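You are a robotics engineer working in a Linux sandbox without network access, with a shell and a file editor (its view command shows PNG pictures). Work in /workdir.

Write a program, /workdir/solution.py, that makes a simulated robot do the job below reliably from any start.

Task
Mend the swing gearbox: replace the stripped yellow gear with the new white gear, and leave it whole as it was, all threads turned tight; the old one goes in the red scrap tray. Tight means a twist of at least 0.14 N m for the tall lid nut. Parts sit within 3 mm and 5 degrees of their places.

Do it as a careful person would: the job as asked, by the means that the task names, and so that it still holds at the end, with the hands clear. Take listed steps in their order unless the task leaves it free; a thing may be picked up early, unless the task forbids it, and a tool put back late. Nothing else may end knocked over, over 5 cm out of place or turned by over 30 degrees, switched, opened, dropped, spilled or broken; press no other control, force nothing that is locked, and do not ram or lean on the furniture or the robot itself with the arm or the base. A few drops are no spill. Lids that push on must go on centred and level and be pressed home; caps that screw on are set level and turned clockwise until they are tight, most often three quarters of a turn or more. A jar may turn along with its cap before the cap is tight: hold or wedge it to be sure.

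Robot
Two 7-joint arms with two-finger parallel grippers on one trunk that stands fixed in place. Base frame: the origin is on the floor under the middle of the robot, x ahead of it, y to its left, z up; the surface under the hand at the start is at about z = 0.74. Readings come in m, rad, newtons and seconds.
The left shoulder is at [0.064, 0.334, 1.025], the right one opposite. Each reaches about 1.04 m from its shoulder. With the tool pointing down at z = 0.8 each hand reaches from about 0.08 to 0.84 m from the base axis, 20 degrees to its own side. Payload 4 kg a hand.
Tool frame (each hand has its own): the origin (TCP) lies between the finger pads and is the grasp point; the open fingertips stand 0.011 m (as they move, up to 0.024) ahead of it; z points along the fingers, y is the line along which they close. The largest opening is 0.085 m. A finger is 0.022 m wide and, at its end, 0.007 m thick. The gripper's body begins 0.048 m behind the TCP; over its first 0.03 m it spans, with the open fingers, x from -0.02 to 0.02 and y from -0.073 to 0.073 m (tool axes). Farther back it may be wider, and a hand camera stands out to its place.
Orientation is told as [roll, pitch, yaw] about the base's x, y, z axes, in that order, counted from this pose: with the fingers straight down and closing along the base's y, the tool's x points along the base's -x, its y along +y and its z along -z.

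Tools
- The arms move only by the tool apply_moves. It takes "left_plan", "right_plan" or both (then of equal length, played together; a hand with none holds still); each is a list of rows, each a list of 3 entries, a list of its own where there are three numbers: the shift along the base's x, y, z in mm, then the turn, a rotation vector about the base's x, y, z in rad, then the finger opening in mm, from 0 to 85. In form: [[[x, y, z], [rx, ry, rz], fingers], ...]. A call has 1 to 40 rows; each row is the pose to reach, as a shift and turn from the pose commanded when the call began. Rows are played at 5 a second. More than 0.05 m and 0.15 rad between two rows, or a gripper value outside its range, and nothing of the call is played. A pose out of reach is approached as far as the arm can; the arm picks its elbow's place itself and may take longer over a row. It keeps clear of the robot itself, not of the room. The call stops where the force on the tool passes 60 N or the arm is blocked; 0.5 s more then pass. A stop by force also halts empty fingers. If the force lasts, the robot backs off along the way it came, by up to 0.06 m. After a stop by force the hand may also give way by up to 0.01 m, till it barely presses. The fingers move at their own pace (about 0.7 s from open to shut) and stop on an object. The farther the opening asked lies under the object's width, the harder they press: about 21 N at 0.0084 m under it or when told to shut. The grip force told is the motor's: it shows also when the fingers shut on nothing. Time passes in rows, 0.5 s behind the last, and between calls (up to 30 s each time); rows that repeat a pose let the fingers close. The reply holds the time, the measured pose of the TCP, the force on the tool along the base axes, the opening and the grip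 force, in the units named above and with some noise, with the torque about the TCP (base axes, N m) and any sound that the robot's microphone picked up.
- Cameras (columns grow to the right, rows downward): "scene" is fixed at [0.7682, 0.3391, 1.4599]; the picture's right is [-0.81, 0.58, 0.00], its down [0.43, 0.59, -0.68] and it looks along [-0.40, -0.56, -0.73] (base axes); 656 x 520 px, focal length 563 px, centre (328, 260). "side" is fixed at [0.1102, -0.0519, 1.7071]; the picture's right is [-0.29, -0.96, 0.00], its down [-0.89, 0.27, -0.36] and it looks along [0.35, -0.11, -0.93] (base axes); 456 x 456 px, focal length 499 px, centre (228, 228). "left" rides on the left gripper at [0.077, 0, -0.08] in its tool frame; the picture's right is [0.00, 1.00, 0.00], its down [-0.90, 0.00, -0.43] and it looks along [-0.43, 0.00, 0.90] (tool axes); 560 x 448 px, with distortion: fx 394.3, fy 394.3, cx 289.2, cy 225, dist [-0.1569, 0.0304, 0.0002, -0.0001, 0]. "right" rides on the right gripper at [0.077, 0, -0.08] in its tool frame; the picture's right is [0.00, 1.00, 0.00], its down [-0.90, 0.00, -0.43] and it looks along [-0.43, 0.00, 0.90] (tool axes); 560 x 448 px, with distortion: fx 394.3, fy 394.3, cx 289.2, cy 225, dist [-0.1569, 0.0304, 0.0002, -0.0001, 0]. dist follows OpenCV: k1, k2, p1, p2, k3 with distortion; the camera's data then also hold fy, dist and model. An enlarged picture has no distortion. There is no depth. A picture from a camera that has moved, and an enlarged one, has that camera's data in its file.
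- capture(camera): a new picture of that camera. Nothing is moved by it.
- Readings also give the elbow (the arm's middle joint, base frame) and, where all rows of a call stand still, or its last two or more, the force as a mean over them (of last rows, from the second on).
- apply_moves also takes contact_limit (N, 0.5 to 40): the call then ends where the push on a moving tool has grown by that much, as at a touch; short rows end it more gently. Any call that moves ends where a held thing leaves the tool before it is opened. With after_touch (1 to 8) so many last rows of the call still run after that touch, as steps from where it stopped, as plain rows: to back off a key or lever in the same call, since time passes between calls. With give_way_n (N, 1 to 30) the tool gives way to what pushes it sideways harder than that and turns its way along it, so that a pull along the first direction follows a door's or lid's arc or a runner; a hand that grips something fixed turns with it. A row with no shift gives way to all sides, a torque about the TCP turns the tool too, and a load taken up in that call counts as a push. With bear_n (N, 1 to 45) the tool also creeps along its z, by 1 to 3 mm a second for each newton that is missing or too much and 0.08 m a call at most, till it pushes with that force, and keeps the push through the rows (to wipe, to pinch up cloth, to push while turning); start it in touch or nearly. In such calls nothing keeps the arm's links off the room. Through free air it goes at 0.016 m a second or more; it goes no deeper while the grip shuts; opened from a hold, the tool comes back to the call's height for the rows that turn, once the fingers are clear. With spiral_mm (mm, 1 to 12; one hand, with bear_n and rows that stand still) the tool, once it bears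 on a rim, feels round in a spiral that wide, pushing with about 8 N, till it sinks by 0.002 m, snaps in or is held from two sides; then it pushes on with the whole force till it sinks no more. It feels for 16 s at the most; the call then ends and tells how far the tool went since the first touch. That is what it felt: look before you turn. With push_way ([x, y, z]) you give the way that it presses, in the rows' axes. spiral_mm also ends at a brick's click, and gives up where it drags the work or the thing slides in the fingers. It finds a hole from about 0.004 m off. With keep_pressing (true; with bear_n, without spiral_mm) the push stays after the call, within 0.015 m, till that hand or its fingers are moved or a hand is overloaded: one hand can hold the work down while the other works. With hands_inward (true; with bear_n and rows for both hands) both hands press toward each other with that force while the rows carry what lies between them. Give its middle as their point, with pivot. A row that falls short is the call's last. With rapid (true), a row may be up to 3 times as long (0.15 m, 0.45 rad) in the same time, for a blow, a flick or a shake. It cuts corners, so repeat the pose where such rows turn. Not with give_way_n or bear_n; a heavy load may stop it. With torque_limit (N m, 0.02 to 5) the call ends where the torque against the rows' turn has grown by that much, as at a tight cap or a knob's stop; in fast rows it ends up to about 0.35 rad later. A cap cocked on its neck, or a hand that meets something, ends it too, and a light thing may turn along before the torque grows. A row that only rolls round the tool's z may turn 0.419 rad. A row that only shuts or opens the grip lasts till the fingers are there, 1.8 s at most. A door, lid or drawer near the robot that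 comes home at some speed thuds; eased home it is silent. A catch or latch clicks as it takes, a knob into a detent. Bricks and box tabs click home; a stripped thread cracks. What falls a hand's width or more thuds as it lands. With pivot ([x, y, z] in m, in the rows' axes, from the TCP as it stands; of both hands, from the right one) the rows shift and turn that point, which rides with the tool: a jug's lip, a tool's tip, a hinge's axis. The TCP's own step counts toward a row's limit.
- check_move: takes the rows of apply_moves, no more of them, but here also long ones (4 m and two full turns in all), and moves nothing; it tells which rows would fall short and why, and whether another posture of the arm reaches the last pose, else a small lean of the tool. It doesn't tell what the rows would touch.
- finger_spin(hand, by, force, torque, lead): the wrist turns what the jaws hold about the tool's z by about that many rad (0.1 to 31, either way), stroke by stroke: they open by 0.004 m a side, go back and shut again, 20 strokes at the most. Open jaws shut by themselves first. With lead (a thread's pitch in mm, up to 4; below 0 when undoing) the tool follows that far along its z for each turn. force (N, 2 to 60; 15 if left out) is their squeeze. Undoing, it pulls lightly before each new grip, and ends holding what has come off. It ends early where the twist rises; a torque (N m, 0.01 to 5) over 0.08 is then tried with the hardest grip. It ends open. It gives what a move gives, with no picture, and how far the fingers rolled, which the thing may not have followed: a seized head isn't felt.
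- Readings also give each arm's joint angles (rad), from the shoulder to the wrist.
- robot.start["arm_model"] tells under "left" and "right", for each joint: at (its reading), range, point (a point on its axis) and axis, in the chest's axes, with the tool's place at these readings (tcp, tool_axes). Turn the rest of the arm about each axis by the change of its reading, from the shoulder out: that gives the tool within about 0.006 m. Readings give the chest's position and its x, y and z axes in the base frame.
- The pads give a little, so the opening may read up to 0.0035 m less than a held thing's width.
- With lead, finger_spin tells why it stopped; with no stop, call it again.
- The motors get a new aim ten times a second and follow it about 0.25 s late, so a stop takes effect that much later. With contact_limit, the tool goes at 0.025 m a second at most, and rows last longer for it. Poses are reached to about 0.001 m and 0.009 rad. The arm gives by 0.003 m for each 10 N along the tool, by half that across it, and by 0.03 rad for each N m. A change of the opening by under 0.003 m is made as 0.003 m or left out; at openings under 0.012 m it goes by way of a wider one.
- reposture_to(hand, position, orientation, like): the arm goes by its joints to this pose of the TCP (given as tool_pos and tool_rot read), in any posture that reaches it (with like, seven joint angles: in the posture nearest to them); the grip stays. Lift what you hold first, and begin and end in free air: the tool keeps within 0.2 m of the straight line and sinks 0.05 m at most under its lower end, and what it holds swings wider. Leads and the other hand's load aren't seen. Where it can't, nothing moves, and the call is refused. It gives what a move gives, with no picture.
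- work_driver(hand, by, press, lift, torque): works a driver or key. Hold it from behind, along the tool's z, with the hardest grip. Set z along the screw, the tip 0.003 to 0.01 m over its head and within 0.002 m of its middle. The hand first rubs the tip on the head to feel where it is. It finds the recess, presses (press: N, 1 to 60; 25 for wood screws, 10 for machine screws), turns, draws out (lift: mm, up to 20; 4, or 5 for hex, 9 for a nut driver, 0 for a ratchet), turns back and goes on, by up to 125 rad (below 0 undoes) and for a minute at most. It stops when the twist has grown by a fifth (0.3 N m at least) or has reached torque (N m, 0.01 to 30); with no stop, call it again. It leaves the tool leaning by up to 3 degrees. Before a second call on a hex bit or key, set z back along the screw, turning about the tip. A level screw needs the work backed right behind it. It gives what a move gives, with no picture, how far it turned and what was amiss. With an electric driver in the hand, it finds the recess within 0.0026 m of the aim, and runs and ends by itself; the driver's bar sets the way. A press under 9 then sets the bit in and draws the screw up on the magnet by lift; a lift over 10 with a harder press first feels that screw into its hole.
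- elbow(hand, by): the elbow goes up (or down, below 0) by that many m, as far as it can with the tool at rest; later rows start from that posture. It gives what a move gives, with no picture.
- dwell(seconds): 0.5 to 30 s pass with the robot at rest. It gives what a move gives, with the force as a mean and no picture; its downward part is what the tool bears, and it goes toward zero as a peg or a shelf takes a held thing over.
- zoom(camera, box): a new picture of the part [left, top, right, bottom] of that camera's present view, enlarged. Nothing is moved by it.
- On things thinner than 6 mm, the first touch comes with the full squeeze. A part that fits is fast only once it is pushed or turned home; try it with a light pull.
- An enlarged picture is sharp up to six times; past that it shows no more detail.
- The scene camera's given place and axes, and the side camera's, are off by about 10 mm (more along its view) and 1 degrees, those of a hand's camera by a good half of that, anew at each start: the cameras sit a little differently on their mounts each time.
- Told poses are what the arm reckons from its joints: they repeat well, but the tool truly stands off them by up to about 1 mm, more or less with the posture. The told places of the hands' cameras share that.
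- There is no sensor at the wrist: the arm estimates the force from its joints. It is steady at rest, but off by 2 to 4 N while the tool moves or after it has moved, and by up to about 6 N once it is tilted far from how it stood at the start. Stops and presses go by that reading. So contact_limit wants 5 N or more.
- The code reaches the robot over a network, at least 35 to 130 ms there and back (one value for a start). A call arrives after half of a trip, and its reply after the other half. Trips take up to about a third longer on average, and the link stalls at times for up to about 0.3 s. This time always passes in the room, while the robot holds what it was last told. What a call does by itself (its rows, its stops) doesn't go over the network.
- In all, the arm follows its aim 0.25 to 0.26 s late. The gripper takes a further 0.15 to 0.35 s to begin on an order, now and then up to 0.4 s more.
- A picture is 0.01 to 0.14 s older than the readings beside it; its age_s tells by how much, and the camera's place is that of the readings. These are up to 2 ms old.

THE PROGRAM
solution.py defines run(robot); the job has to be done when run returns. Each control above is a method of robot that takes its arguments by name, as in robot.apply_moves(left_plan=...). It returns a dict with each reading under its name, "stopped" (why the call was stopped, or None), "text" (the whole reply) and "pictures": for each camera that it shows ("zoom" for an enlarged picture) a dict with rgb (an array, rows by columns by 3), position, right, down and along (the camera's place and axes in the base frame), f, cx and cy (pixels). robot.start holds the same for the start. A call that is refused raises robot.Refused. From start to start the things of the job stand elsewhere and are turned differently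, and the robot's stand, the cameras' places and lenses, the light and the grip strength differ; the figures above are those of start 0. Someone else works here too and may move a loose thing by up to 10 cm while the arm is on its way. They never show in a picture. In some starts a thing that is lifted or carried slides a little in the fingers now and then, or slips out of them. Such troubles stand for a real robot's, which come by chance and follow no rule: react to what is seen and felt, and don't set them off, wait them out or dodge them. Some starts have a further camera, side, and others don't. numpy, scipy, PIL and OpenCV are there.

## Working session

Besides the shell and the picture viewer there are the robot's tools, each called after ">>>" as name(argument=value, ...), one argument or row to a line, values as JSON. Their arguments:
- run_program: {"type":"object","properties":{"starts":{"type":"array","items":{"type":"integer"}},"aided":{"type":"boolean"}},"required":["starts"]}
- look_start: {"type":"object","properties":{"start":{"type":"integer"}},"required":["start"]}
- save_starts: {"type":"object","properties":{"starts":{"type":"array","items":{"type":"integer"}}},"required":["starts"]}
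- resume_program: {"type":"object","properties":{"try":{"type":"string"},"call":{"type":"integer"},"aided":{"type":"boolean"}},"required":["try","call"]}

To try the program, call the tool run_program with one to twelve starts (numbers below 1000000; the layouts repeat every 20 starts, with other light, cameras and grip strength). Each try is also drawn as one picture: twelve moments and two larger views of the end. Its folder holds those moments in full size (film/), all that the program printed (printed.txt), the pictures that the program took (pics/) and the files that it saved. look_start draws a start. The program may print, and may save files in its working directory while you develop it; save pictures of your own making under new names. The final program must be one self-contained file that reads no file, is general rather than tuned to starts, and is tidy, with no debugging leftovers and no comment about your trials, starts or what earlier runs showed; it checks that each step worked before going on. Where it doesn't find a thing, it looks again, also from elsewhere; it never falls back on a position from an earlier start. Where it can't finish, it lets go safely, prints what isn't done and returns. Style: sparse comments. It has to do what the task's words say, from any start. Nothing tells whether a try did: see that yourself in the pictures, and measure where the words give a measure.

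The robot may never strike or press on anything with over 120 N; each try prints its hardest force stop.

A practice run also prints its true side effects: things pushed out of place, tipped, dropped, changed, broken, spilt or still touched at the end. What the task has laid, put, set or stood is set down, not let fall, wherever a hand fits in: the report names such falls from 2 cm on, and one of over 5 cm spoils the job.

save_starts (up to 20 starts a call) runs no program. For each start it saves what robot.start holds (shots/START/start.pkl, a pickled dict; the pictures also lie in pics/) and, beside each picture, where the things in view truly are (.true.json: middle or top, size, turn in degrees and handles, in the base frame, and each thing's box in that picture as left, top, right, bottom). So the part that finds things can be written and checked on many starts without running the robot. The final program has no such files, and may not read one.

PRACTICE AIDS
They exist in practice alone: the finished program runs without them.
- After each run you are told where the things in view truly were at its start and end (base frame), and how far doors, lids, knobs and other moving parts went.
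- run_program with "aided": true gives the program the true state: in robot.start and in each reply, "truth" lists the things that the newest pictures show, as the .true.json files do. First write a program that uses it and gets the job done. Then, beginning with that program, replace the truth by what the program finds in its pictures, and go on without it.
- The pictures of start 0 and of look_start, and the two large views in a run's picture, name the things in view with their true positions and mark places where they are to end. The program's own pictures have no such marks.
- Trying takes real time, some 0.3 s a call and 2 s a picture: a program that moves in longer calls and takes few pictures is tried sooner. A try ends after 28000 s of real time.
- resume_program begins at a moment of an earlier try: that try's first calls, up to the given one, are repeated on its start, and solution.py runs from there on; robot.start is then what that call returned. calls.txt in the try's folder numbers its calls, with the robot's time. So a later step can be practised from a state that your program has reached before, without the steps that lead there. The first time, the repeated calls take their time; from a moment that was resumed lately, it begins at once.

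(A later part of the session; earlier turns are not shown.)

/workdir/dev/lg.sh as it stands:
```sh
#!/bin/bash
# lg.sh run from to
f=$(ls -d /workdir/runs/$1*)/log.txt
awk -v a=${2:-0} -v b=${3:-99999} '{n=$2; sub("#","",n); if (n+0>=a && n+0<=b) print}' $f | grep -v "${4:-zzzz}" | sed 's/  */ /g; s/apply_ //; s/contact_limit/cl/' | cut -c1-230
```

View /workdir/runs/025_start0/film.png

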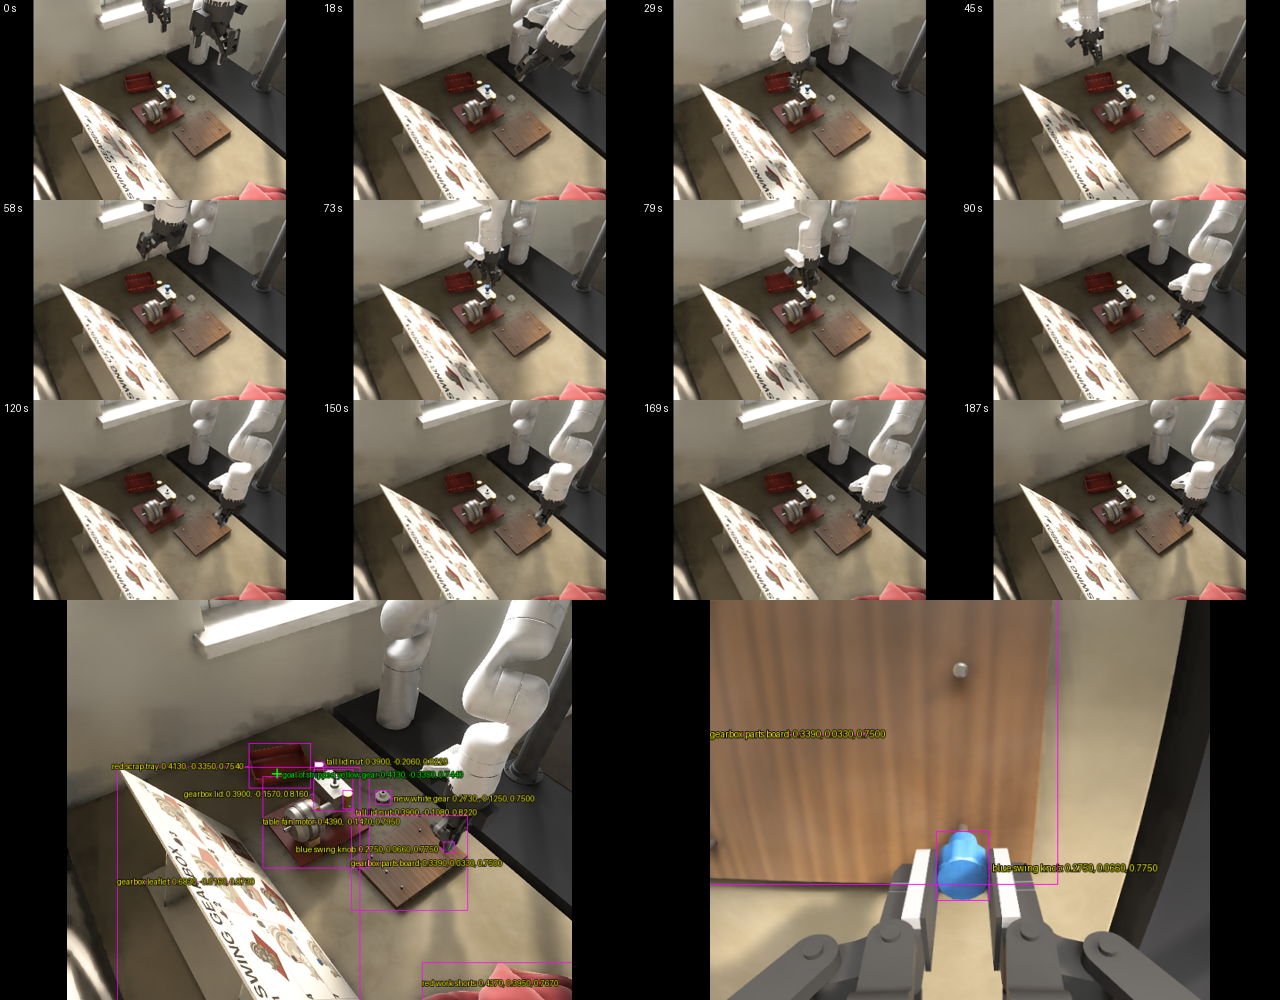

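```bash
cd /workdir && dev/lg.sh 025_start1/ 25 215 "fit \|look \|TRUE" 2>/dev/null | head -0; ls -d runs/025*; sed -i 's#f=$(ls -d /workdir/runs/$1\*)/log.txt#f=/workdir/runs/$1/log.txt#' dev/lg.sh; dev/lg.sh 025_start1 25 200 "fit \|look " | cut -c1-200
```

```text
runs/025_start0
runs/025_start1
runs/025_start10
runs/025_start18
runs/025_start4
runs/025_start8
 54.1 #25 7 [444.8 139.5 899.9] [-0.002, 0.436, 1.566] F [-0.8 -2.5 -0.5] Tz 0.05 w85.1 g0 ey0.02 q7 -2.40 right hand out of reach, approached as far as the arm can: row 4 (row 4: joint 6 at its end (
 54.1 #26 -> find_support board None [444.77 106.78 740.05] r[0.0, -0.0, -0.445]
 54.1 #26 seek new gear
 57.0 #27 9 [ 460.5 -8. 1078.7] [0.0, 0.234, 1.569] F [-0.3 -2.2 -1.6] Tz 0.06 w85.1 g0 ey-0.10 q7 -2.05
 57.0 #29 find_part 0.79 [491.78 8.53 747.19] r[0.514, -0.351, 0.154] 0.8s
 60.3 #30 8 [489.3 48.2 906. ] [0.003, 0.471, 1.571] F [ 0.4 -2. -0.1] Tz -0.04 w85.1 g0 ey0.00 q7 -2.18
 62.6 #33 7 [489.1 -27.2 911.7] [-0.002, -0.005, 1.571] F [ 0. -1. -0.4] Tz -0.03 w85.1 g0 ey-0.11 q7 -1.84
 62.6 #35 find_part 0.74 [491.75 8.24 749.49] r[0.519, -0.352, 0.154] 1.8s
 62.6 #35 -> seek new gear None [491.75 8.24 749.49] r[0.519, -0.352, 0.154]
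 62.6 #35 take new gear
 72.3 #36 28 [477.8 -24.2 898.4] [0.384, 0.471, -1.327] F [-1.3 -2.4 1.1] Tz 0.05 w31.2 g0 ey-0.37 q7 0.84
 77.3 #37 22 {'cl': 10} [476.9 -23.6 796.5] [0.382, 0.471, -1.328] F [0. 0.4 1. ] Tz 0.01 w31.2 g0 ey-0.31 q7 0.85
 77.3 #39 -> track table True [ 0. 0. 740.2] r[0.0, 0.0, 0.0]
 77.3 #39 -> sight new gear True local [492.31 7.28 8.76] r[0.513, -0.357, 0.152]
 79.0 #40 2 [477.9 -24.5 796.8] [0.382, 0.471, -1.328] F [-0.1 0.8 0.4] Tz -0.07 w19.4 g0 ey-0.31 q7 0.85
 81.0 #41 7 {'cl': 7} [483.9 -11.1 774.9] [0.382, 0.471, -1.328] F [-1.7 -2.2 0.4] Tz 0.11 w19.4 g0 ey-0.29 q7 0.86
 82.4 #42 TRUE new white gear (0.489, 0.003, 0.757) 13.0 37
 82.4 #42 2 [484. -11.2 775.2] [0.382, 0.471, -1.328] F [-1.7 -2.2 0.7] Tz 0.11 w14.8 g26 ey-0.29 q7 0.86
 83.8 #43 TRUE new white gear (0.489, 0.003, 0.772) 13.0 37
 83.8 #43 4 {'cl': 14} [484.3 -10.8 790.2] [0.382, 0.471, -1.328] F [-1.5 -2. -2.3] Tz -0.15 w14.8 g26 ey-0.30 q7 0.85
 83.8 #43 -> take new gear None [492.61 7.68 763.96] r[0.513, -0.357, 0.152]
 83.8 #43 put new gear
 90.6 #44 TRUE new white gear (0.265, -0.15, 0.885) -169.0 1
 90.6 #44 30 [ 265.6 -149.4 909. ] [-0.004, -0.059, 1.574] F [-1.7 0.5 -2.3] Tz -0.08 w14.8 g26 ey-0.29 q7 -2.05
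 96.5 #45 TRUE new white gear (0.265, -0.15, 0.764) -169.0 1
 96.5 #45 26 {'cl': 10} [ 265.4 -149.8 787.1] [-0.002, -0.057, 1.574] F [-1.4 -0.2 0.2] Tz 0.13 w14.8 g26 ey-0.18 q7 -1.44
 96.5 #47 sight_held new gear was [ -2.3 0.19 -33.07] r[0.031, -0.004, 1.568]
 96.5 #47 -> sight_held new gear 0.65636295 local [ -1.84 0.21 -33.31] r[0.028, -0.006, 1.569]
 96.5 #47 -> track table True [ 0. 0. 740.2] r[0.0, 0.0, 0.0]
 96.5 #47 lower new gear
 98.1 #48 TRUE new white gear (0.266, -0.15, 0.758) -169.0 0
 98.1 #48 3 [ 265.7 -149.5 781.7] [-0.007, -0.052, 1.574] F [-2. 0.1 -0.6] Tz 0.01 w14.8 g26 ey-0.18 q7 -1.43
 100.2 #49 TRUE new white gear (0.266, -0.15, 0.75) -169.0 0
 100.2 #49 6 {'cl': 6} [ 265.8 -149.3 773.6] [-0.007, -0.052, 1.574] F [-1.2 -1. -0.3] Tz 0.07 w14.8 g26 ey-0.17 q7 -1.39 stopped in row 6 (right hand): TOUCH lies on the row's line, as far along as t
 100.2 #49 -> lower new gear True [ 265.83 -149.41 740.24] r[-0.024, 0.001, -3.14]
 101.8 #50 TRUE new white gear (0.265, -0.151, 0.75) -169.0 0
 101.8 #50 2 [ 265.4 -149.6 773.6] [-0.007, -0.052, 1.574] F [-1.8 -0.7 -1.1] Tz 0.08 w19.8 g0 ey-0.17 q7 -1.39
 103.4 #51 5 [ 265. -149.5 798. ] [-0.007, -0.052, 1.574] F [-2.4 -1.2 -3.1] Tz -0.13 w19.8 g0 ey-0.18 q7 -1.51
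 103.4 #53 -> track table True [ 0. 0. 740.2] r[0.0, 0.0, 0.0]
 103.4 #53 -> sight new gear True local [ 264.86 -150.26 -0.12] r[-0.001, 0.0, -3.133]
 103.4 #53 -> put new gear True [ 264.86 -150.26 740.07] r[-0.001, 0.0, -3.133]
 103.4 #53 take knob
 107.8 #54 16 [ 390.7 -149.9 902.2] [0.0, -0.007, 3.135] F [-3.9 0.3 0. ] Tz -0.08 w45.6 g0 ey-0.22 q7 -0.28
 107.8 #56 -> track gearbox True [ 389.84 -149.48 740.19] r[0.002, -0.001, -0.003]
 107.8 #56 -> sight knob True local [ 0.6 -0.11 99.05] r[-0.0, -0.0, 0.0]
 109.7 #57 2 [ 390.7 -149.8 902.4] [-0.002, -0.007, 3.133] F [-3.8 0.4 -0.1] Tz -0.08 w33.4 g0 ey-0.22 q7 -0.28
 111.7 #58 7 {'cl': 7} [ 390.2 -150.4 874.4] [0.0, -0.007, 3.133] F [-2.5 -3.3 0.2] Tz 0.04 w33.4 g0 ey-0.21 q7 -0.25
 113.3 #59 2 [ 390.3 -150.3 874.3] [0.0, -0.007, -3.14] F [-2.4 -3. -0.2] Tz 0.07 w20.1 g30 ey-0.21 q7 -0.24
 115.4 #60 TRUE blue swing knob (0.39, -0.15, 0.877) -90.0 0
 115.4 #60 7 {'cl': 14} [ 390.3 -150.5 900.2] [0.0, -0.007, -3.14] F [-0.8 -2.8 -2.6] Tz -0.29 w20.1 g30 ey-0.22 q7 -0.28 heard: pop
 115.4 #60 -> take knob None [ 390.36 -149.96 865.14] r[0.001, -0.001, -0.003]
 115.4 #60 put knob
 118.5 #61 TRUE blue swing knob (0.403, 0.165, 0.888) 177.0 0
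 118.5 #61 12 [403. 164.3 910.7] [0.0, -0.014, 1.527] F [-1.1 -2.1 -0.2] Tz -0.1 w20.1 g29 ey-0.02 q7 -2.23
 123.5 #62 TRUE blue swing knob (0.402, 0.164, 0.786) 177.0 1
 123.5 #62 22 {'cl': 10} [402.5 163.7 809.2] [0.0, -0.017, 1.52] F [-2. -0.5 -0.4] Tz 0.07 w20.1 g29 ey0.01 q7 -2.16
 123.5 #64 sight_held knob was [ -0.31 -0.54 -35.06] r[0.002, -0.008, 3.137]
 123.5 #64 -> sight_held knob 0.6617569 local [ -0.37 -0.1 -35.06] r[0.003, -0.009, 3.137]
 123.5 #64 -> track board True [444.65 107.3 740.18] r[0.0, -0.0, -0.435]
 123.5 #64 lower knob
 125.3 #65 TRUE blue swing knob (0.402, 0.164, 0.781) 177.0 1
 125.3 #65 3 [402.3 164.1 803.5] [0.0, -0.017, 1.529] F [-1.9 -1.1 -0.7] Tz 0.19 w20.1 g29 ey0.01 q7 -2.15
 128.0 #66 TRUE blue swing knob (0.403, 0.165, 0.765) 178.0 1
 128.0 #66 10 {'cl': 6} [403.2 164.4 787.2] [0.0, -0.02, 1.529] F [-1.6 -2. 2.2] Tz 0.06 w20.1 g29 ey0.01 q7 -2.14
 128.0 #66 -> lower knob True [403.31 164.72 752.14] r[0.003, 0.011, -1.617]
 129.4 #67 TRUE blue swing knob (0.403, 0.165, 0.764) 178.0 0
 129.4 #67 2 [403.1 164.3 785.5] [0.003, -0.016, 1.536] F [-1.5 -1. -1.4] Tz -0.06 w33.4 g0 ey0.01 q7 -2.14
 131.0 #68 5 [402.9 163.8 815.6] [0.003, -0.016, 1.536] F [-2.8 -1.5 -2.4] Tz -0.11 w33.4 g0 ey0.00 q7 -2.16
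 131.0 #70 -> track board True [444.91 106.86 740.22] r[0.0, -0.0, -0.441]
 131.0 #70 -> sight knob True local [-62.49 34.52 12.23] r[0.0, -0.0, -1.173]
 131.0 #70 -> put knob True [403.14 164.76 752.44] r[0.0, -0.0, -1.614]
 131.0 #70 take lid nut
 135.0 #71 14 [ 390.1 -108.1 897.8] [-0.002, -0.007, 3.14] F [-0.6 -1.2 0.6] Tz -0.11 w43.7 g0 ey-0.20 q7 -0.38
 136.7 #72 5 {'cl': 10} [ 390. -107.7 879.9] [0.0, -0.007, 3.136] F [-1. -2.1 1.3] Tz -0.03 w43.7 g0 ey-0.20 q7 -0.37
 136.7 #74 -> track gearbox True [ 392.44 -149.96 740.2 ] r[0.002, -0.001, 0.029]
 136.7 #74 -> sight lid nut True local [ 0.16 41.86 62.08] r[-0.001, -0.0, -0.0]
 141.7 #75 17 [ 391.5 -107.6 880.5] [0.002, -0.002, 0.902] F [-0.3 0.4 -1.5] Tz -0.08 w31.5 g0 ey-0.11 q7 -2.21
 143.7 #76 7 {'cl': 7} [ 391.2 -108.6 856.3] [0.002, -0.002, 0.904] F [ 0.7 -2.2 0.9] Tz -0.02 w31.5 g0 ey-0.10 q7 -2.17
 145.6 #77 2 [ 390.3 -108. 856.6] [0.003, -0.002, 0.904] F [-0.8 0.1 0.6] Tz -0.09 w19.8 g29 ey-0.10 q7 -2.17
 145.6 #77 unscrew lid nut
 153.0 #78 TRUE gearbox lid (0.39, -0.157, 0.817) -90.0 0
 153.0 #78 TRUE tall lid nut (0.39, -0.108, 0.823) -163.0 0
 153.0 #78 34 [ 390.6 -108.2 857.1] [0.0, -0.002, -0.381] F [-5.1 -1.1 1.2] Tz -0.21 w19.8 g29 ey-0.28 q7 1.90
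 154.4 #79 2 [ 391.2 -108.5 857.2] [0.0, 0.0, -0.381] F [-0.7 -1.8 -0.1] Tz -0.11 w31.2 g0 ey-0.28 q7 1.90
 161.9 #80 34 [ 390.9 -108.2 856.7] [0.0, 0.0, 0.899] F [-2.1 -2.4 -0.4] Tz -0.11 w31.2 g0 ey-0.10 q7 -2.17
 163.3 #81 2 [ 390.6 -108. 857. ] [0.0, 0.0, 0.9] F [-3.3 -1. -0.2] Tz -0.09 w20.1 g30 ey-0.10 q7 -2.17
 170.7 #82 TRUE tall lid nut (0.39, -0.108, 0.823) 123.0 0
 170.7 #82 34 [ 390.7 -108.5 857.5] [0.0, 0.0, -0.379] F [-2.1 -1.8 -1.2] Tz 0.01 w20.1 g31 ey-0.28 q7 1.90
 172.2 #83 2 [ 390.7 -108.5 857.5] [0.0, 0.0, -0.379] F [-1.2 -2.1 -1.4] Tz 0.0 w31.5 g0 ey-0.28 q7 1.90
 179.6 #84 34 [ 391.2 -108.7 857.6] [-0.002, -0.002, 0.899] F [-1.1 -1.2 -1.5] Tz -0.07 w31.5 g0 ey-0.10 q7 -2.17
 181.2 #85 2 [ 390.3 -108.1 857.6] [0.002, 0.0, 0.902] F [-4. -0.4 -0.3] Tz -0.02 w19.8 g29 ey-0.10 q7 -2.17
 188.6 #86 TRUE tall lid nut (0.39, -0.108, 0.824) 50.0 0
 188.6 #86 TRUE tall lid nut (0.39, -0.206, 0.822) -90.0 0
 188.6 #86 34 [ 390.4 -108.3 858.1] [0.0, -0.001, -0.377] F [-5.5 -0.5 -2.2] Tz -0.15 w19.8 g29 ey-0.27 q7 1.91
 190.5 #87 TRUE tall lid nut (0.39, -0.108, 0.824) 51.0 0
 190.5 #87 2 [ 390.4 -108.3 858.1] [0.0, -0.002, -0.373] F [-1.2 -1.4 -2.6] Tz -0.16 w31.2 g0 ey-0.27 q7 1.92
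 197.9 #88 34 [ 391. -108. 858.8] [-0.002, -0.005, 0.897] F [-1. -1.6 -0.7] Tz -0.07 w31.2 g0 ey-0.10 q7 -2.17
 199.5 #89 2 [ 390.6 -108. 858.8] [0.0, -0.005, 0.899] F [-2.4 -0.5 -0.6] Tz -0.13 w20.1 g31 ey-0.10 q7 -2.17
 207.0 #90 TRUE tall lid nut (0.39, -0.108, 0.825) -23.0 0
 207.0 #90 34 [ 390.7 -108.4 859.3] [0.0, -0.003, -0.384] F [-1.6 1.6 0.7] Tz -0.02 w20.1 g30 ey-0.28 q7 1.90
 208.4 #91 2 [ 390.7 -108.4 859.3] [0.0, -0.003, -0.384] F [-1.3 1.3 0. ] Tz -0.02 w30.8 g0 ey-0.28 q7 1.90
 215.8 #92 34 [ 391.4 -108.5 858.9] [0.0, -0.002, 0.899] F [-2.5 -3.1 0. ] Tz -0.24 w30.8 g0 ey-0.10 q7 -2.17
 217.2 #93 2 [ 390.6 -108.2 859.1] [0.003, -0.002, 0.903] F [-4.1 -1. 0. ] Tz -0.21 w19.4 g29 ey-0.10 q7 -2.17
 224.7 #94 TRUE tall lid nut (0.39, -0.108, 0.825) -97.0 0
 224.7 #94 TRUE tall lid nut (0.39, -0.206, 0.822) -90.0 0
 224.7 #94 34 [ 390.7 -108.6 859.6] [0.0, -0.002, -0.379] F [-3.3 -0.6 -1.7] Tz -0.03 w19.4 g29 ey-0.28 q7 1.90
 226.1 #95 2 [ 391.5 -108.6 859.6] [0.0, 0.0, -0.382] F [-0.4 -1.5 -1.5] Tz -0.12 w31.2 g0 ey-0.28 q7 1.90
 233.5 #96 34 [ 391.6 -108.4 859.8] [-0.004, -0.002, 0.902] F [-1.7 -2.5 -2.8] Tz -0.1 w31.2 g0 ey-0.10 q7 -2.19
 234.9 #97 2 [ 391. -107.9 859.8] [0.0, -0.002, 0.906] F [-3. 0.1 -2.8] Tz -0.05 w20.1 g34 ey-0.10 q7 -2.18
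 242.4 #98 TRUE tall lid nut (0.39, -0.108, 0.825) -170.0 0
 242.4 #98 34 [ 391.1 -108.8 859.9] [0.002, -0.003, -0.382] F [-2. -0.3 -0.5] Tz -0.19 w20.1 g34 ey-0.28 q7 1.91
 244.2 #99 TRUE tall lid nut (0.391, -0.108, 0.83) -171.0 0
 244.2 #99 6 {'cl': 6} [ 391.4 -108.5 864.9] [0.004, -0.005, -0.386] F [-1.7 -1.6 -2.5] Tz -0.31 w20.1 g33 ey-0.28 q7 1.92
 244.2 #99 -> unscrew lid nut None [ 391.33 -108.21 811.17] r[0.0, -0.001, 0.029]
 246.2 #100 TRUE tall lid nut (0.39, -0.108, 0.856) -171.0 0
 246.2 #100 TRUE tall lid nut (0.39, -0.206, 0.822) -90.0 0
 246.2 #100 7 {'cl': 14} [ 391.1 -108.5 890.6] [0.004, -0.005, -0.386] F [-2.1 -1.3 -2.3] Tz -0.23 w20.1 g34 ey-0.29 q7 1.94
 246.2 #100 -> take lid nut None [ 391.03 -108.21 836.87] r[0.0, -0.001, 0.029]
 246.2 #100 put lid nut
 253.2 #101 TRUE tall lid nut (0.519, 0.118, 0.894) -62.0 0
 253.2 #101 31 [519.1 117.9 929. ] [0.001, -0.002, 1.505] F [-0.1 -3.6 -1.6] Tz -0.02 w20.1 g34 ey-0.05 q7 -2.18
 258.2 #102 TRUE tall lid nut (0.519, 0.118, 0.793) -63.0 0
 258.2 #102 22 {'cl': 10} [519.6 118.1 827.4] [0.002, -0.004, 1.498] F [ 0.4 -1.4 -0.7] Tz 0.18 w20.1 g34 ey-0.03 q7 -2.14
 258.2 #104 sight_held lid nut was [ -0.44 0.03 -53.73] r[-0.001, 0.005, 0.415]
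 258.2 #104 -> sight_held lid nut 0.59387577 local [ -0.53 0.1 -54.13] r[-0.002, 0.004, 0.415]
 258.2 #104 -> track board True [444.96 107.14 740.31] r[0.0, -0.0, -0.443]
 258.2 #104 lower lid nut
 260.0 #105 TRUE tall lid nut (0.518, 0.119, 0.788) -63.0 0
 260.0 #105 TRUE tall lid nut (0.39, -0.206, 0.822) -90.0 0
 260.0 #105 3 [518.8 119.2 822.5] [0.002, -0.004, 1.498] F [ 0.2 -0.8 -0.8] Tz -0.05 w20.1 g34 ey-0.03 q7 -2.14
 262.6 #106 TRUE tall lid nut (0.519, 0.118, 0.772) -63.0 0
 262.6 #106 10 {'cl': 6} [519. 118.6 806.9] [0.002, -0.004, 1.498] F [-1.8 -1.3 3.2] Tz 0.07 w20.1 g33 ey-0.03 q7 -2.14
 262.6 #106 -> lower lid nut True [518.77 118.3 752.77] r[-0.002, -0.001, 1.913]
 264.1 #107 2 [519. 118.6 804.6] [0.002, -0.004, 1.498] F [-1.2 -0.2 -0.3] Tz -0.01 w31.5 g0 ey-0.03 q7 -2.14
 265.7 #108 5 [519.6 119.1 830.6] [0.002, -0.004, 1.498] F [-2.4 0. -3.7] Tz -0.22 w31.5 g0 ey-0.03 q7 -2.15
 265.7 #110 -> track board True [444.69 106.64 740.27] r[0.0, -0.0, -0.443]
 265.7 #110 -> sight lid nut True local [61.77 42.35 11.9 ] r[0.002, 0.0, 2.355]
 265.7 #110 -> put lid nut True [518.65 118.43 752.18] r[0.002, 0.0, 1.912]
 265.7 #110 take lid nut
 269.9 #111 14 [ 393.5 -206.7 897.7] [-0.002, -0.003, -3.106] F [ 1. -3.6 -2.1] Tz -0.01 w43.7 g0 ey-0.27 q7 -0.20
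 271.5 #112 5 {'cl': 10} [ 393.9 -206. 880.5] [0.0, -0.003, -3.108] F [ 0. -2.5 0.1] Tz 0.04 w43.7 g0 ey-0.26 q7 -0.19
 271.5 #114 -> track gearbox True [ 392.06 -149.79 740.18] r[0.002, -0.001, 0.015]
 271.5 #114 -> sight lid nut True local [ -1.21 -56.12 62.06] r[-0.001, -0.0, 0.0]
 276.5 #115 17 [ 391.4 -206.7 880.1] [0.0, 0.0, 0.897] F [-2.1 1.8 -0.2] Tz 0.03 w31.5 g0 ey-0.18 q7 -2.12
 278.6 #116 7 {'cl': 7} [ 391.8 -206.4 856.1] [0.0, 0.0, 0.899] F [-0.7 0.3 -0.3] Tz -0.07 w31.5 g0 ey-0.17 q7 -2.06
 280.0 #117 2 [ 390.9 -205.8 856.4] [0.002, 0.0, 0.9] F [-1.9 2.4 -0.7] Tz -0.09 w19.8 g29 ey-0.17 q7 -2.06
 280.0 #117 unscrew lid nut
 287.4 #118 TRUE gearbox lid (0.39, -0.157, 0.816) -90.0 0
 287.4 #118 TRUE tall lid nut (0.39, -0.206, 0.823) -163.0 0
 287.4 #118 34 [ 391.1 -206.8 856.7] [0.0, -0.003, -0.382] F [-3.3 -1.5 0.8] Tz -0.13 w19.8 g29 ey-0.35 q7 2.02
 288.9 #119 2 [ 391.1 -206.8 856.7] [0.0, -0.003, -0.382] F [-2.2 -1.8 0.9] Tz -0.16 w31.2 g0 ey-0.35 q7 2.02
 296.4 #120 34 [ 391.6 -206.4 856.7] [0.002, 0.0, 0.9] F [-1.9 0. 0. ] Tz -0.05 w31.2 g0 ey-0.17 q7 -2.06
 298.0 #121 2 [ 390.9 -205.9 857. ] [0.002, 0.0, 0.9] F [-3.3 1.7 -0.2] Tz -0.07 w20.1 g30 ey-0.17 q7 -2.06
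 305.4 #122 TRUE tall lid nut (0.39, -0.206, 0.823) 123.0 0
 305.4 #122 34 [ 391.1 -206.7 857.5] [0.002, -0.004, -0.384] F [-3.5 -2. -1.9] Tz 0.03 w20.1 g31 ey-0.35 q7 2.02
 306.9 #123 2 [ 391.1 -206.7 857.6] [0.002, -0.004, -0.384] F [-2.5 -2.1 -1.8] Tz 0.01 w31.5 g0 ey-0.35 q7 2.02
 314.3 #124 34 [ 391.6 -206.9 857.6] [0.0, -0.003, 0.897] F [ 1.1 -0.8 -2.1] Tz -0.06 w31.5 g0 ey-0.17 q7 -2.06
 315.7 #125 2 [ 390.9 -206.2 857.5] [0.004, -0.004, 0.899] F [-0.3 1.1 -1.5] Tz 0.02 w19.8 g29 ey-0.17 q7 -2.06
 323.1 #126 TRUE tall lid nut (0.39, -0.206, 0.824) 50.0 0
 323.1 #126 34 [ 391. -206.6 858.1] [0.002, 0.002, -0.377] F [-2.5 -0.7 -0.7] Tz -0.17 w19.8 g29 ey-0.35 q7 2.05
 324.5 #127 TRUE tall lid nut (0.519, 0.118, 0.772) -63.0 0
 324.5 #127 2 [ 391. -206.5 858.2] [0.002, 0.002, -0.387] F [-1.3 -0.7 -0.8] Tz -0.2 w31.2 g0 ey-0.35 q7 2.04
 332.0 #128 34 [ 391.2 -206.1 857.9] [0.0, -0.002, 0.897] F [-0.2 -3.6 -2.1] Tz -0.01 w31.2 g0 ey-0.18 q7 -2.08
 333.4 #129 2 [ 390.9 -205.9 858. ] [0.002, -0.002, 0.899] F [-1.1 -1.5 -2.1] Tz -0.08 w20.1 g31 ey-0.18 q7 -2.07
 340.8 #130 TRUE tall lid nut (0.39, -0.206, 0.825) -24.0 0
 340.8 #130 34 [ 390.9 -206.5 858.7] [-0.002, -0.004, -0.382] F [-1.2 -1.7 -2.3] Tz -0.06 w20.1 g31 ey-0.35 q7 2.03
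 342.4 #131 2 [ 391. -206.5 858.7] [-0.002, -0.004, -0.384] F [-0.3 -1.6 -2.3] Tz -0.08 w30.8 g0 ey-0.35 q7 2.03
 349.9 #132 34 [ 391.4 -206.4 858.6] [0.002, 0.0, 0.897] F [-0.2 -1.7 -0.1] Tz -0.08 w30.8 g0 ey-0.18 q7 -2.08
 351.3 #133 2 [ 390.9 -206.2 858.5] [0.005, 0.0, 0.899] F [-1.3 0.8 0.5] Tz -0.11 w19.4 g29 ey-0.18 q7 -2.08
 358.7 #134 TRUE tall lid nut (0.39, -0.206, 0.825) -97.0 0
 358.7 #134 34 [ 390.8 -206.5 859.1] [0.002, -0.002, -0.38] F [-1.8 -2.3 -0.1] Tz 0.04 w19.4 g29 ey-0.35 q7 2.04
 360.1 #135 2 [ 391.2 -206.2 859.2] [0.002, -0.002, -0.38] F [-1. -2.3 -0.1] Tz 0.03 w31.2 g0 ey-0.35 q7 2.04
 367.6 #136 34 [ 391.4 -206.4 858.6] [-0.003, -0.002, 0.901] F [-1.5 -1.8 -0.6] Tz -0.13 w31.2 g0 ey-0.18 q7 -2.08
 369.2 #137 2 [ 391. -206. 858.7] [0.0, -0.002, 0.903] F [-2.9 0. -0.1] Tz -0.11 w20.1 g34 ey-0.18 q7 -2.08
 376.6 #138 TRUE tall lid nut (0.391, -0.206, 0.826) -171.0 0
 376.6 #138 34 [ 391.4 -206.3 859.5] [0.002, -0.002, -0.384] F [ 0.7 -1.7 -0.8] Tz -0.18 w20.1 g34 ey-0.35 q7 2.03
 378.4 #139 TRUE tall lid nut (0.519, 0.118, 0.772) -63.0 0
 378.4 #139 TRUE tall lid nut (0.39, -0.206, 0.831) -171.0 0
 378.4 #139 6 {'cl': 6} [ 390.9 -206.6 864.6] [0.001, -0.002, -0.385] F [-0.3 -0.6 -2.2] Tz -0.14 w20.1 g34 ey-0.35 q7 2.04
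 378.4 #139 -> unscrew lid nut None [ 391.63 -206.03 810.97] r[0.001, -0.001, 0.015]
 380.5 #140 TRUE tall lid nut (0.391, -0.206, 0.857) -171.0 0
 380.5 #140 7 {'cl': 14} [ 391. -206.5 890.7] [0.001, -0.002, -0.385] F [-2.1 -1.7 -2.9] Tz -0.17 w20.1 g33 ey-0.35 q7 2.09
 380.5 #140 -> take lid nut None [ 391.73 -205.93 837.07] r[0.001, -0.001, 0.015]
 380.5 #140 put lid nut
 387.4 #141 TRUE tall lid nut (0.483, 0.041, 0.896) -62.0 0
 387.4 #141 31 [483.4 41.4 929.4] [0.0, -0.002, 1.514] F [-1.1 -2.3 -0.3] Tz -0.19 w20.1 g34 ey-0.11 q7 -2.14
 392.4 #142 TRUE tall lid nut (0.519, 0.118, 0.772) -63.0 0
 392.4 #142 TRUE tall lid nut (0.483, 0.041, 0.794) -62.0 0
 392.4 #142 22 {'cl': 10} [483.2 41.5 827.9] [0.0, -0.004, 1.515] F [-1.5 -2.1 -0.6] Tz 0.09 w20.1 g33 ey-0.08 q7 -2.09
 392.4 #144 sight_held lid nut was [ 0.36 0.75 -53.64] r[0.001, 0.001, 0.4]
 392.4 #144 -> sight_held lid nut 0.83382994 local [ -0.17 0.11 -53.84] r[0.001, 0.004, 0.4]
 392.4 #144 -> track board True [444.95 107. 740.29] r[0.0, -0.0, -0.445]
 392.4 #144 lower lid nut
 394.2 #145 TRUE tall lid nut (0.483, 0.041, 0.788) -62.0 0
 394.2 #145 3 [483. 41.7 821.7] [0.0, -0.002, 1.515] F [-1.5 -2.5 0. ] Tz 0.13 w20.1 g34 ey-0.08 q7 -2.09
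 396.8 #146 TRUE tall lid nut (0.483, 0.042, 0.772) -62.0 0
 396.8 #146 10 {'cl': 6} [483.1 42.1 805.7] [0.0, -0.004, 1.515] F [-2.1 -0.7 2.7] Tz 0.04 w20.1 g33 ey-0.08 q7 -2.08
 396.8 #146 -> lower lid nut True [482.99 42.15 751.86] r[-0.0, 0.0, 1.915]
 398.2 #147 TRUE tall lid nut (0.519, 0.118, 0.772) -63.0 0
 398.2 #147 2 [482.9 41.8 804.3] [0.0, -0.002, 1.515] F [-1.2 -0.4 0. ] Tz 0.03 w31.5 g0 ey-0.08 q7 -2.08
 399.9 #148 5 [483.1 41.7 829.9] [0.0, -0.004, 1.515] F [ 0.2 -1. -2.7] Tz -0.22 w31.5 g0 ey-0.09 q7 -2.09
 399.9 #150 -> track board True [444.99 107.08 740.34] r[0.0, -0.0, -0.444]
 399.9 #150 -> sight lid nut True local [ 62.12 -42.53 11.79] r[0.002, 0.0, 2.358]
 399.9 #150 -> put lid nut True [482.84 42. 752.14] r[0.002, 0.0, 1.914]
 399.9 #150 take lid
 402.6 #151 8 [ 392. -157.8 898.3] [-0.002, -0.005, 1.585] F [-1.2 -0.7 -1.1] Tz -0.17 w70.3 g0 ey-0.23 q7 -1.81
 403.9 #152 3 {'cl': 10} [ 391.9 -157.6 888.9] [0.002, -0.002, 1.585] F [-1.4 -2.5 0.5] Tz -0.04 w70.3 g0 ey-0.22 q7 -1.80
 403.9 #154 -> track gearbox True [ 390.72 -150.09 740.11] r[0.002, -0.001, -0.001]
 403.9 #154 -> sight lid True local [-0.07 0.07 57.83] r[-0.001, -0.0, -0.001]
 405.8 #155 2 [ 390.4 -157.1 889. ] [0.0, -0.003, 1.568] F [-1.4 -2.4 -0.3] Tz -0.18 w58.5 g0 ey-0.22 q7 -1.82
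 409.4 #156 15 {'cl': 7} [ 390.7 -157.3 831.7] [0.002, -0.001, 1.566] F [-1.7 -1.6 -0.4] Tz 0.0 w58.5 g0 ey-0.20 q7 -1.74
 411.1 #157 2 [ 390.8 -157.3 832. ] [0.002, -0.003, 1.566] F [-1.7 -1.7 0.3] Tz -0.01 w46.0 g32 ey-0.20 q7 -1.74
 415.1 #158 TRUE gearbox lid (0.39, -0.157, 0.883) -90.0 0
 415.1 #158 17 {'cl': 14} [ 390.1 -157.3 898.7] [0.0, -0.003, 1.566] F [-0.1 1.4 -1.6] Tz -0.17 w46.0 g32 ey-0.22 q7 -1.83
 415.1 #158 -> take lid None [ 389.97 -150.12 864.63] r[0.001, -0.003, -0.003]
 415.1 #158 put lid
 417.5 #159 TRUE gearbox lid (0.441, 0.101, 0.894) -116.0 0
 417.5 #159 8 [441.6 100.8 910.2] [0.003, -0.002, 1.124] F [-0.3 -2.3 -1.3] Tz -0.12 w46.0 g32 ey-0.07 q7 -2.61
 422.7 #160 TRUE gearbox lid (0.442, 0.101, 0.784) -116.0 0
 422.7 #160 23 {'cl': 10} [442. 100.4 800. ] [0.003, 0.0, 1.126] F [ 0.6 -2.7 -0.3] Tz 0.01 w46.0 g33 ey-0.04 q7 -2.56
 422.7 #162 TRUE gearbox lid (0.442, 0.101, 0.785) -116.0 0
 422.7 #162 sight_held lid was [ 7.08 0.16 -34.09] r[-0.002, -0.003, -1.569]
 422.7 #162 -> sight_held lid 0.72470784 local [ 7.36 0. -34.14] r[-0.002, -0.002, -1.575]
 422.7 #162 -> track board True [444.69 106.92 740.26] r[0.0, -0.0, -0.441]
 422.7 #162 lower lid
 424.4 #163 TRUE gearbox lid (0.442, 0.101, 0.779) -115.0 0
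 424.4 #163 3 [441.7 100.3 795. ] [0.003, -0.002, 1.134] F [ 0.2 -3. -0.5] Tz 0.04 w46.0 g32 ey-0.04 q7 -2.55
 426.2 #164 TRUE gearbox lid (0.441, 0.101, 0.771) -115.0 0
 426.2 #164 6 {'cl': 6} [441.6 100.4 786.2] [0.002, -0.003, 1.133] F [ 0. -2.8 3. ] Tz -0.01 w46.0 g32 ey-0.04 q7 -2.54
 426.2 #164 -> lower lid True [444.7 107.19 752.08] r[0.001, 0.0, -0.442]
 427.5 #165 TRUE gearbox lid (0.442, 0.101, 0.77) -115.0 0
 427.5 #165 2 [441.7 100.3 785.1] [0.002, -0.003, 1.134] F [ 0.8 -2.2 1.6] Tz 0.06 w58.5 g0 ey-0.04 q7 -2.54
 429.5 #166 7 [441.7 99.8 827.6] [0.002, -0.003, 1.134] F [ 0.2 -1.3 -1.1] Tz -0.25 w58.5 g0 ey-0.05 q7 -2.56
 429.5 #168 -> track board True [445.02 106.86 740.2 ] r[0.0, -0.0, -0.446]
 429.5 #168 -> sight lid True local [-0.48 0.28 12.01] r[0.001, -0.0, 0.005]
 429.5 #168 -> put lid True [444.7 107.32 752.21] r[0.001, -0.0, -0.441]
 429.5 #168 take spring
 433.5 #169 13 [ 390.1 -150.5 898.6] [-0.003, 0.0, 2.744] F [-2.5 -1. -1.2] Tz -0.07 w37.2 g0 ey-0.25 q7 -0.83
 434.7 #170 3 {'cl': 10} [ 390.5 -150.2 888.7] [-0.002, 0.0, 2.744] F [-2.4 -2.3 -0.7] Tz 0.0 w37.2 g0 ey-0.25 q7 -0.82
 434.7 #171 TRUE black crank gear (0.39, -0.177, 0.8) -90.0 0
 434.7 #171 TRUE clutch spring (0.39, -0.15, 0.818) -90.0 0
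 434.7 #171 TRUE stripped yellow gear (0.39, -0.15, 0.802) -90.0 0
 434.7 #172 -> track gearbox True [ 390.49 -150.01 740.07] r[0.002, -0.001, -0.002]
 434.7 #172 -> sight spring True local [ 0.15 -0.06 71.84] r[-0.0, 0.0, -0.0]
 436.8 #173 2 [ 390.5 -150.2 888.8] [-0.002, 0.0, 2.744] F [-2.4 -2.2 -0.7] Tz 0.0 w25.1 g0 ey-0.25 q7 -0.82
 440.0 #174 13 {'cl': 7} [ 390.4 -150. 837.2] [-0.002, -0.002, 2.744] F [0.5 0.1 1.4] Tz 0.08 w25.1 g0 ey-0.23 q7 -0.80
 441.7 #175 2 [ 390.5 -150. 837.4] [-0.002, -0.002, 2.744] F [0.6 0. 1.3] Tz 0.08 w12.9 g28 ey-0.23 q7 -0.80
 445.1 #176 TRUE clutch spring (0.391, -0.15, 0.871) -90.0 0
 445.1 #176 14 {'cl': 14} [ 390.8 -150.3 890.2] [-0.003, 0.0, 2.744] F [-0.9 -1.4 -2.5] Tz -0.18 w12.9 g27 ey-0.25 q7 -0.82
 445.1 #176 -> take spring None [ 390.94 -150.49 864.71] r[0.002, -0.003, -0.002]
 445.1 #176 put spring
 447.8 #177 TRUE clutch spring (0.374, 0.103, 0.882) -160.0 0
 447.8 #177 10 [374.5 103.2 901.2] [0.002, 0.002, 1.522] F [ 0. -1.6 -0.8] Tz -0.08 w12.9 g28 ey-0.09 q7 -2.36
 452.9 #178 TRUE clutch spring (0.374, 0.103, 0.781) -160.0 0
 452.9 #178 22 {'cl': 10} [374.5 103.1 799.9] [0.003, 0.0, 1.513] F [-2.4 0. -0.4] Tz 0.12 w12.9 g29 ey-0.05 q7 -2.31
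 452.9 #180 sight_held spring was [ -0.21 0.2 -25.49] r[-0.001, -0.002, -2.746]
 452.9 #180 -> sight_held spring 0.5353962 local [ 0.09 0.4 -25.58] r[-0.001, -0.001, -2.746]
 452.9 #180 -> track board True [444.67 106.89 740.2 ] r[0.0, -0.0, -0.447]
 452.9 #180 lower spring
 454.6 #181 TRUE clutch spring (0.374, 0.102, 0.774) -160.0 0
 454.6 #181 3 [374.3 102.7 793.5] [0.003, 0.0, 1.513] F [-2.8 0.1 -1. ] Tz 0.1 w12.9 g28 ey-0.05 q7 -2.31
 457.2 #182 TRUE clutch spring (0.373, 0.102, 0.758) -160.0 0
 457.2 #182 10 {'cl': 6} [373.9 102.7 777.4] [0.001, 0.0, 1.513] F [-2.9 -0.6 1.7] Tz 0.02 w12.9 g28 ey-0.05 q7 -2.30
 457.2 #182 -> lower spring True [373.48 102.82 751.82] r[-0.001, -0.0, -1.233]
 458.8 #183 2 [373.9 102.7 776.1] [0.001, 0.0, 1.513] F [-2.5 -0.2 -0.3] Tz -0.06 w25.1 g0 ey-0.05 q7 -2.30
 460.4 #184 5 [374.5 102.9 804.6] [0.001, 0.0, 1.513] F [-0.9 0.1 -1.9] Tz -0.26 w25.1 g0 ey-0.06 q7 -2.31
 460.4 #186 -> track board True [444.92 106.71 740.21] r[0.0, -0.0, -0.446]
 460.4 #186 -> sight spring True local [-62.35 -34.43 11.85] r[-0.0, 0.0, -0.787]
 460.4 #186 -> put spring True [373.82 102.55 752.05] r[0.0, -0.0, -1.233]
 460.4 #186 take old gear
 464.5 #187 14 [ 389.7 -150.9 898.2] [-0.004, 0.002, 2.998] F [-0.5 -0.5 0.2] Tz -0.16 w31.2 g0 ey-0.26 q7 -0.61
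 465.8 #188 3 {'cl': 10} [ 390.5 -150.1 888.8] [-0.002, 0.004, 2.996] F [-0.6 -0.9 1.1] Tz 0.09 w31.2 g0 ey-0.26 q7 -0.61
 465.8 #190 -> track gearbox True [ 390.58 -150.15 740.02] r[0.002, -0.001, -0.005]
 465.8 #190 -> sight old gear True local [-0.29 -0. 52.1 ] r[0.0, 0.001, -0.042]
 468.2 #191 2 [ 390.1 -150.7 889.2] [-0.005, 0.0, 2.95] F [-0.5 -1.4 -0.4] Tz -0.12 w19.4 g0 ey-0.26 q7 -0.65
 472.1 #192 TRUE black crank gear (0.39, -0.177, 0.8) -90.0 1
 472.1 #192 16 {'cl': 7} [ 390.4 -150.6 826.3] [-0.005, 0.001, 2.95] F [-0.8 -0.8 2.4] Tz 0.14 w19.4 g0 ey-0.23 q7 -0.63
 473.5 #193 TRUE black crank gear (0.39, -0.177, 0.8) -90.0 0
 473.5 #193 TRUE stripped yellow gear (0.39, -0.15, 0.802) -89.0 0
 473.5 #193 2 [ 390.3 -150.6 826.3] [-0.005, 0.001, 2.95] F [-0.3 -1.5 2.6] Tz -0.06 w14.8 g27 ey-0.23 q7 -0.63
 477.9 #194 TRUE stripped yellow gear (0.39, -0.15, 0.874) -89.0 0
 477.9 #194 19 {'cl': 14} [ 389.8 -150.5 898. ] [0.0, -0.002, 2.95] F [-2. -1.8 -1.9] Tz -0.16 w14.8 g27 ey-0.26 q7 -0.65
 477.9 #194 -> take old gear None [ 389.61 -150.29 863.82] r[-0.003, 0.004, -0.047]
 477.9 #194 put old gear
 480.3 #195 TRUE stripped yellow gear (0.461, -0.374, 0.885) -86.0 0
 480.3 #195 7 [ 461.1 -373.9 909.1] [-0.002, 0.002, 3.009] F [-0.9 -2.1 -1.7] Tz -0.09 w14.8 g26 ey-0.34 q7 0.05
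 485.9 #196 TRUE stripped yellow gear (0.461, -0.373, 0.768) -85.0 0
 485.9 #196 25 {'cl': 10} [ 461.2 -373.6 792.5] [-0.002, 0.002, 3.009] F [-1. -1.7 -0.2] Tz 0.0 w14.8 g27 ey-0.34 q7 0.09
 485.9 #198 sight_held old gear was [ 0.16 -0.17 -34.18] r[-0.003, 0.002, -2.997]
 485.9 #198 -> sight_held old gear 0.44596642 local [ 0.16 -0.25 -34.11] r[-0.002, 0.004, -3.001]
 485.9 #198 -> track tray True [ 461.07 -374.03 740.21] r[0.0, -0.0, 0.585]
 485.9 #198 lower old gear
 487.6 #199 TRUE stripped yellow gear (0.461, -0.375, 0.762) -85.0 0
 487.6 #199 3 [ 461. -375.1 785.9] [-0.002, 0.002, 3.018] F [-2.1 -1.2 0. ] Tz 0.0 w14.8 g27 ey-0.35 q7 0.11
 489.4 #200 TRUE stripped yellow gear (0.461, -0.375, 0.754) -85.0 0
 489.4 #200 6 {'cl': 6} [ 461. -374.9 778.2] [-0.002, 0.002, 3.018] F [-2.6 -0.3 3.1] Tz -0.14 w14.8 g26 ey-0.35 q7 0.11
 489.4 #200 -> lower old gear True [ 460.95 -374.58 744.09] r[-0.001, 0.001, 0.017]
```

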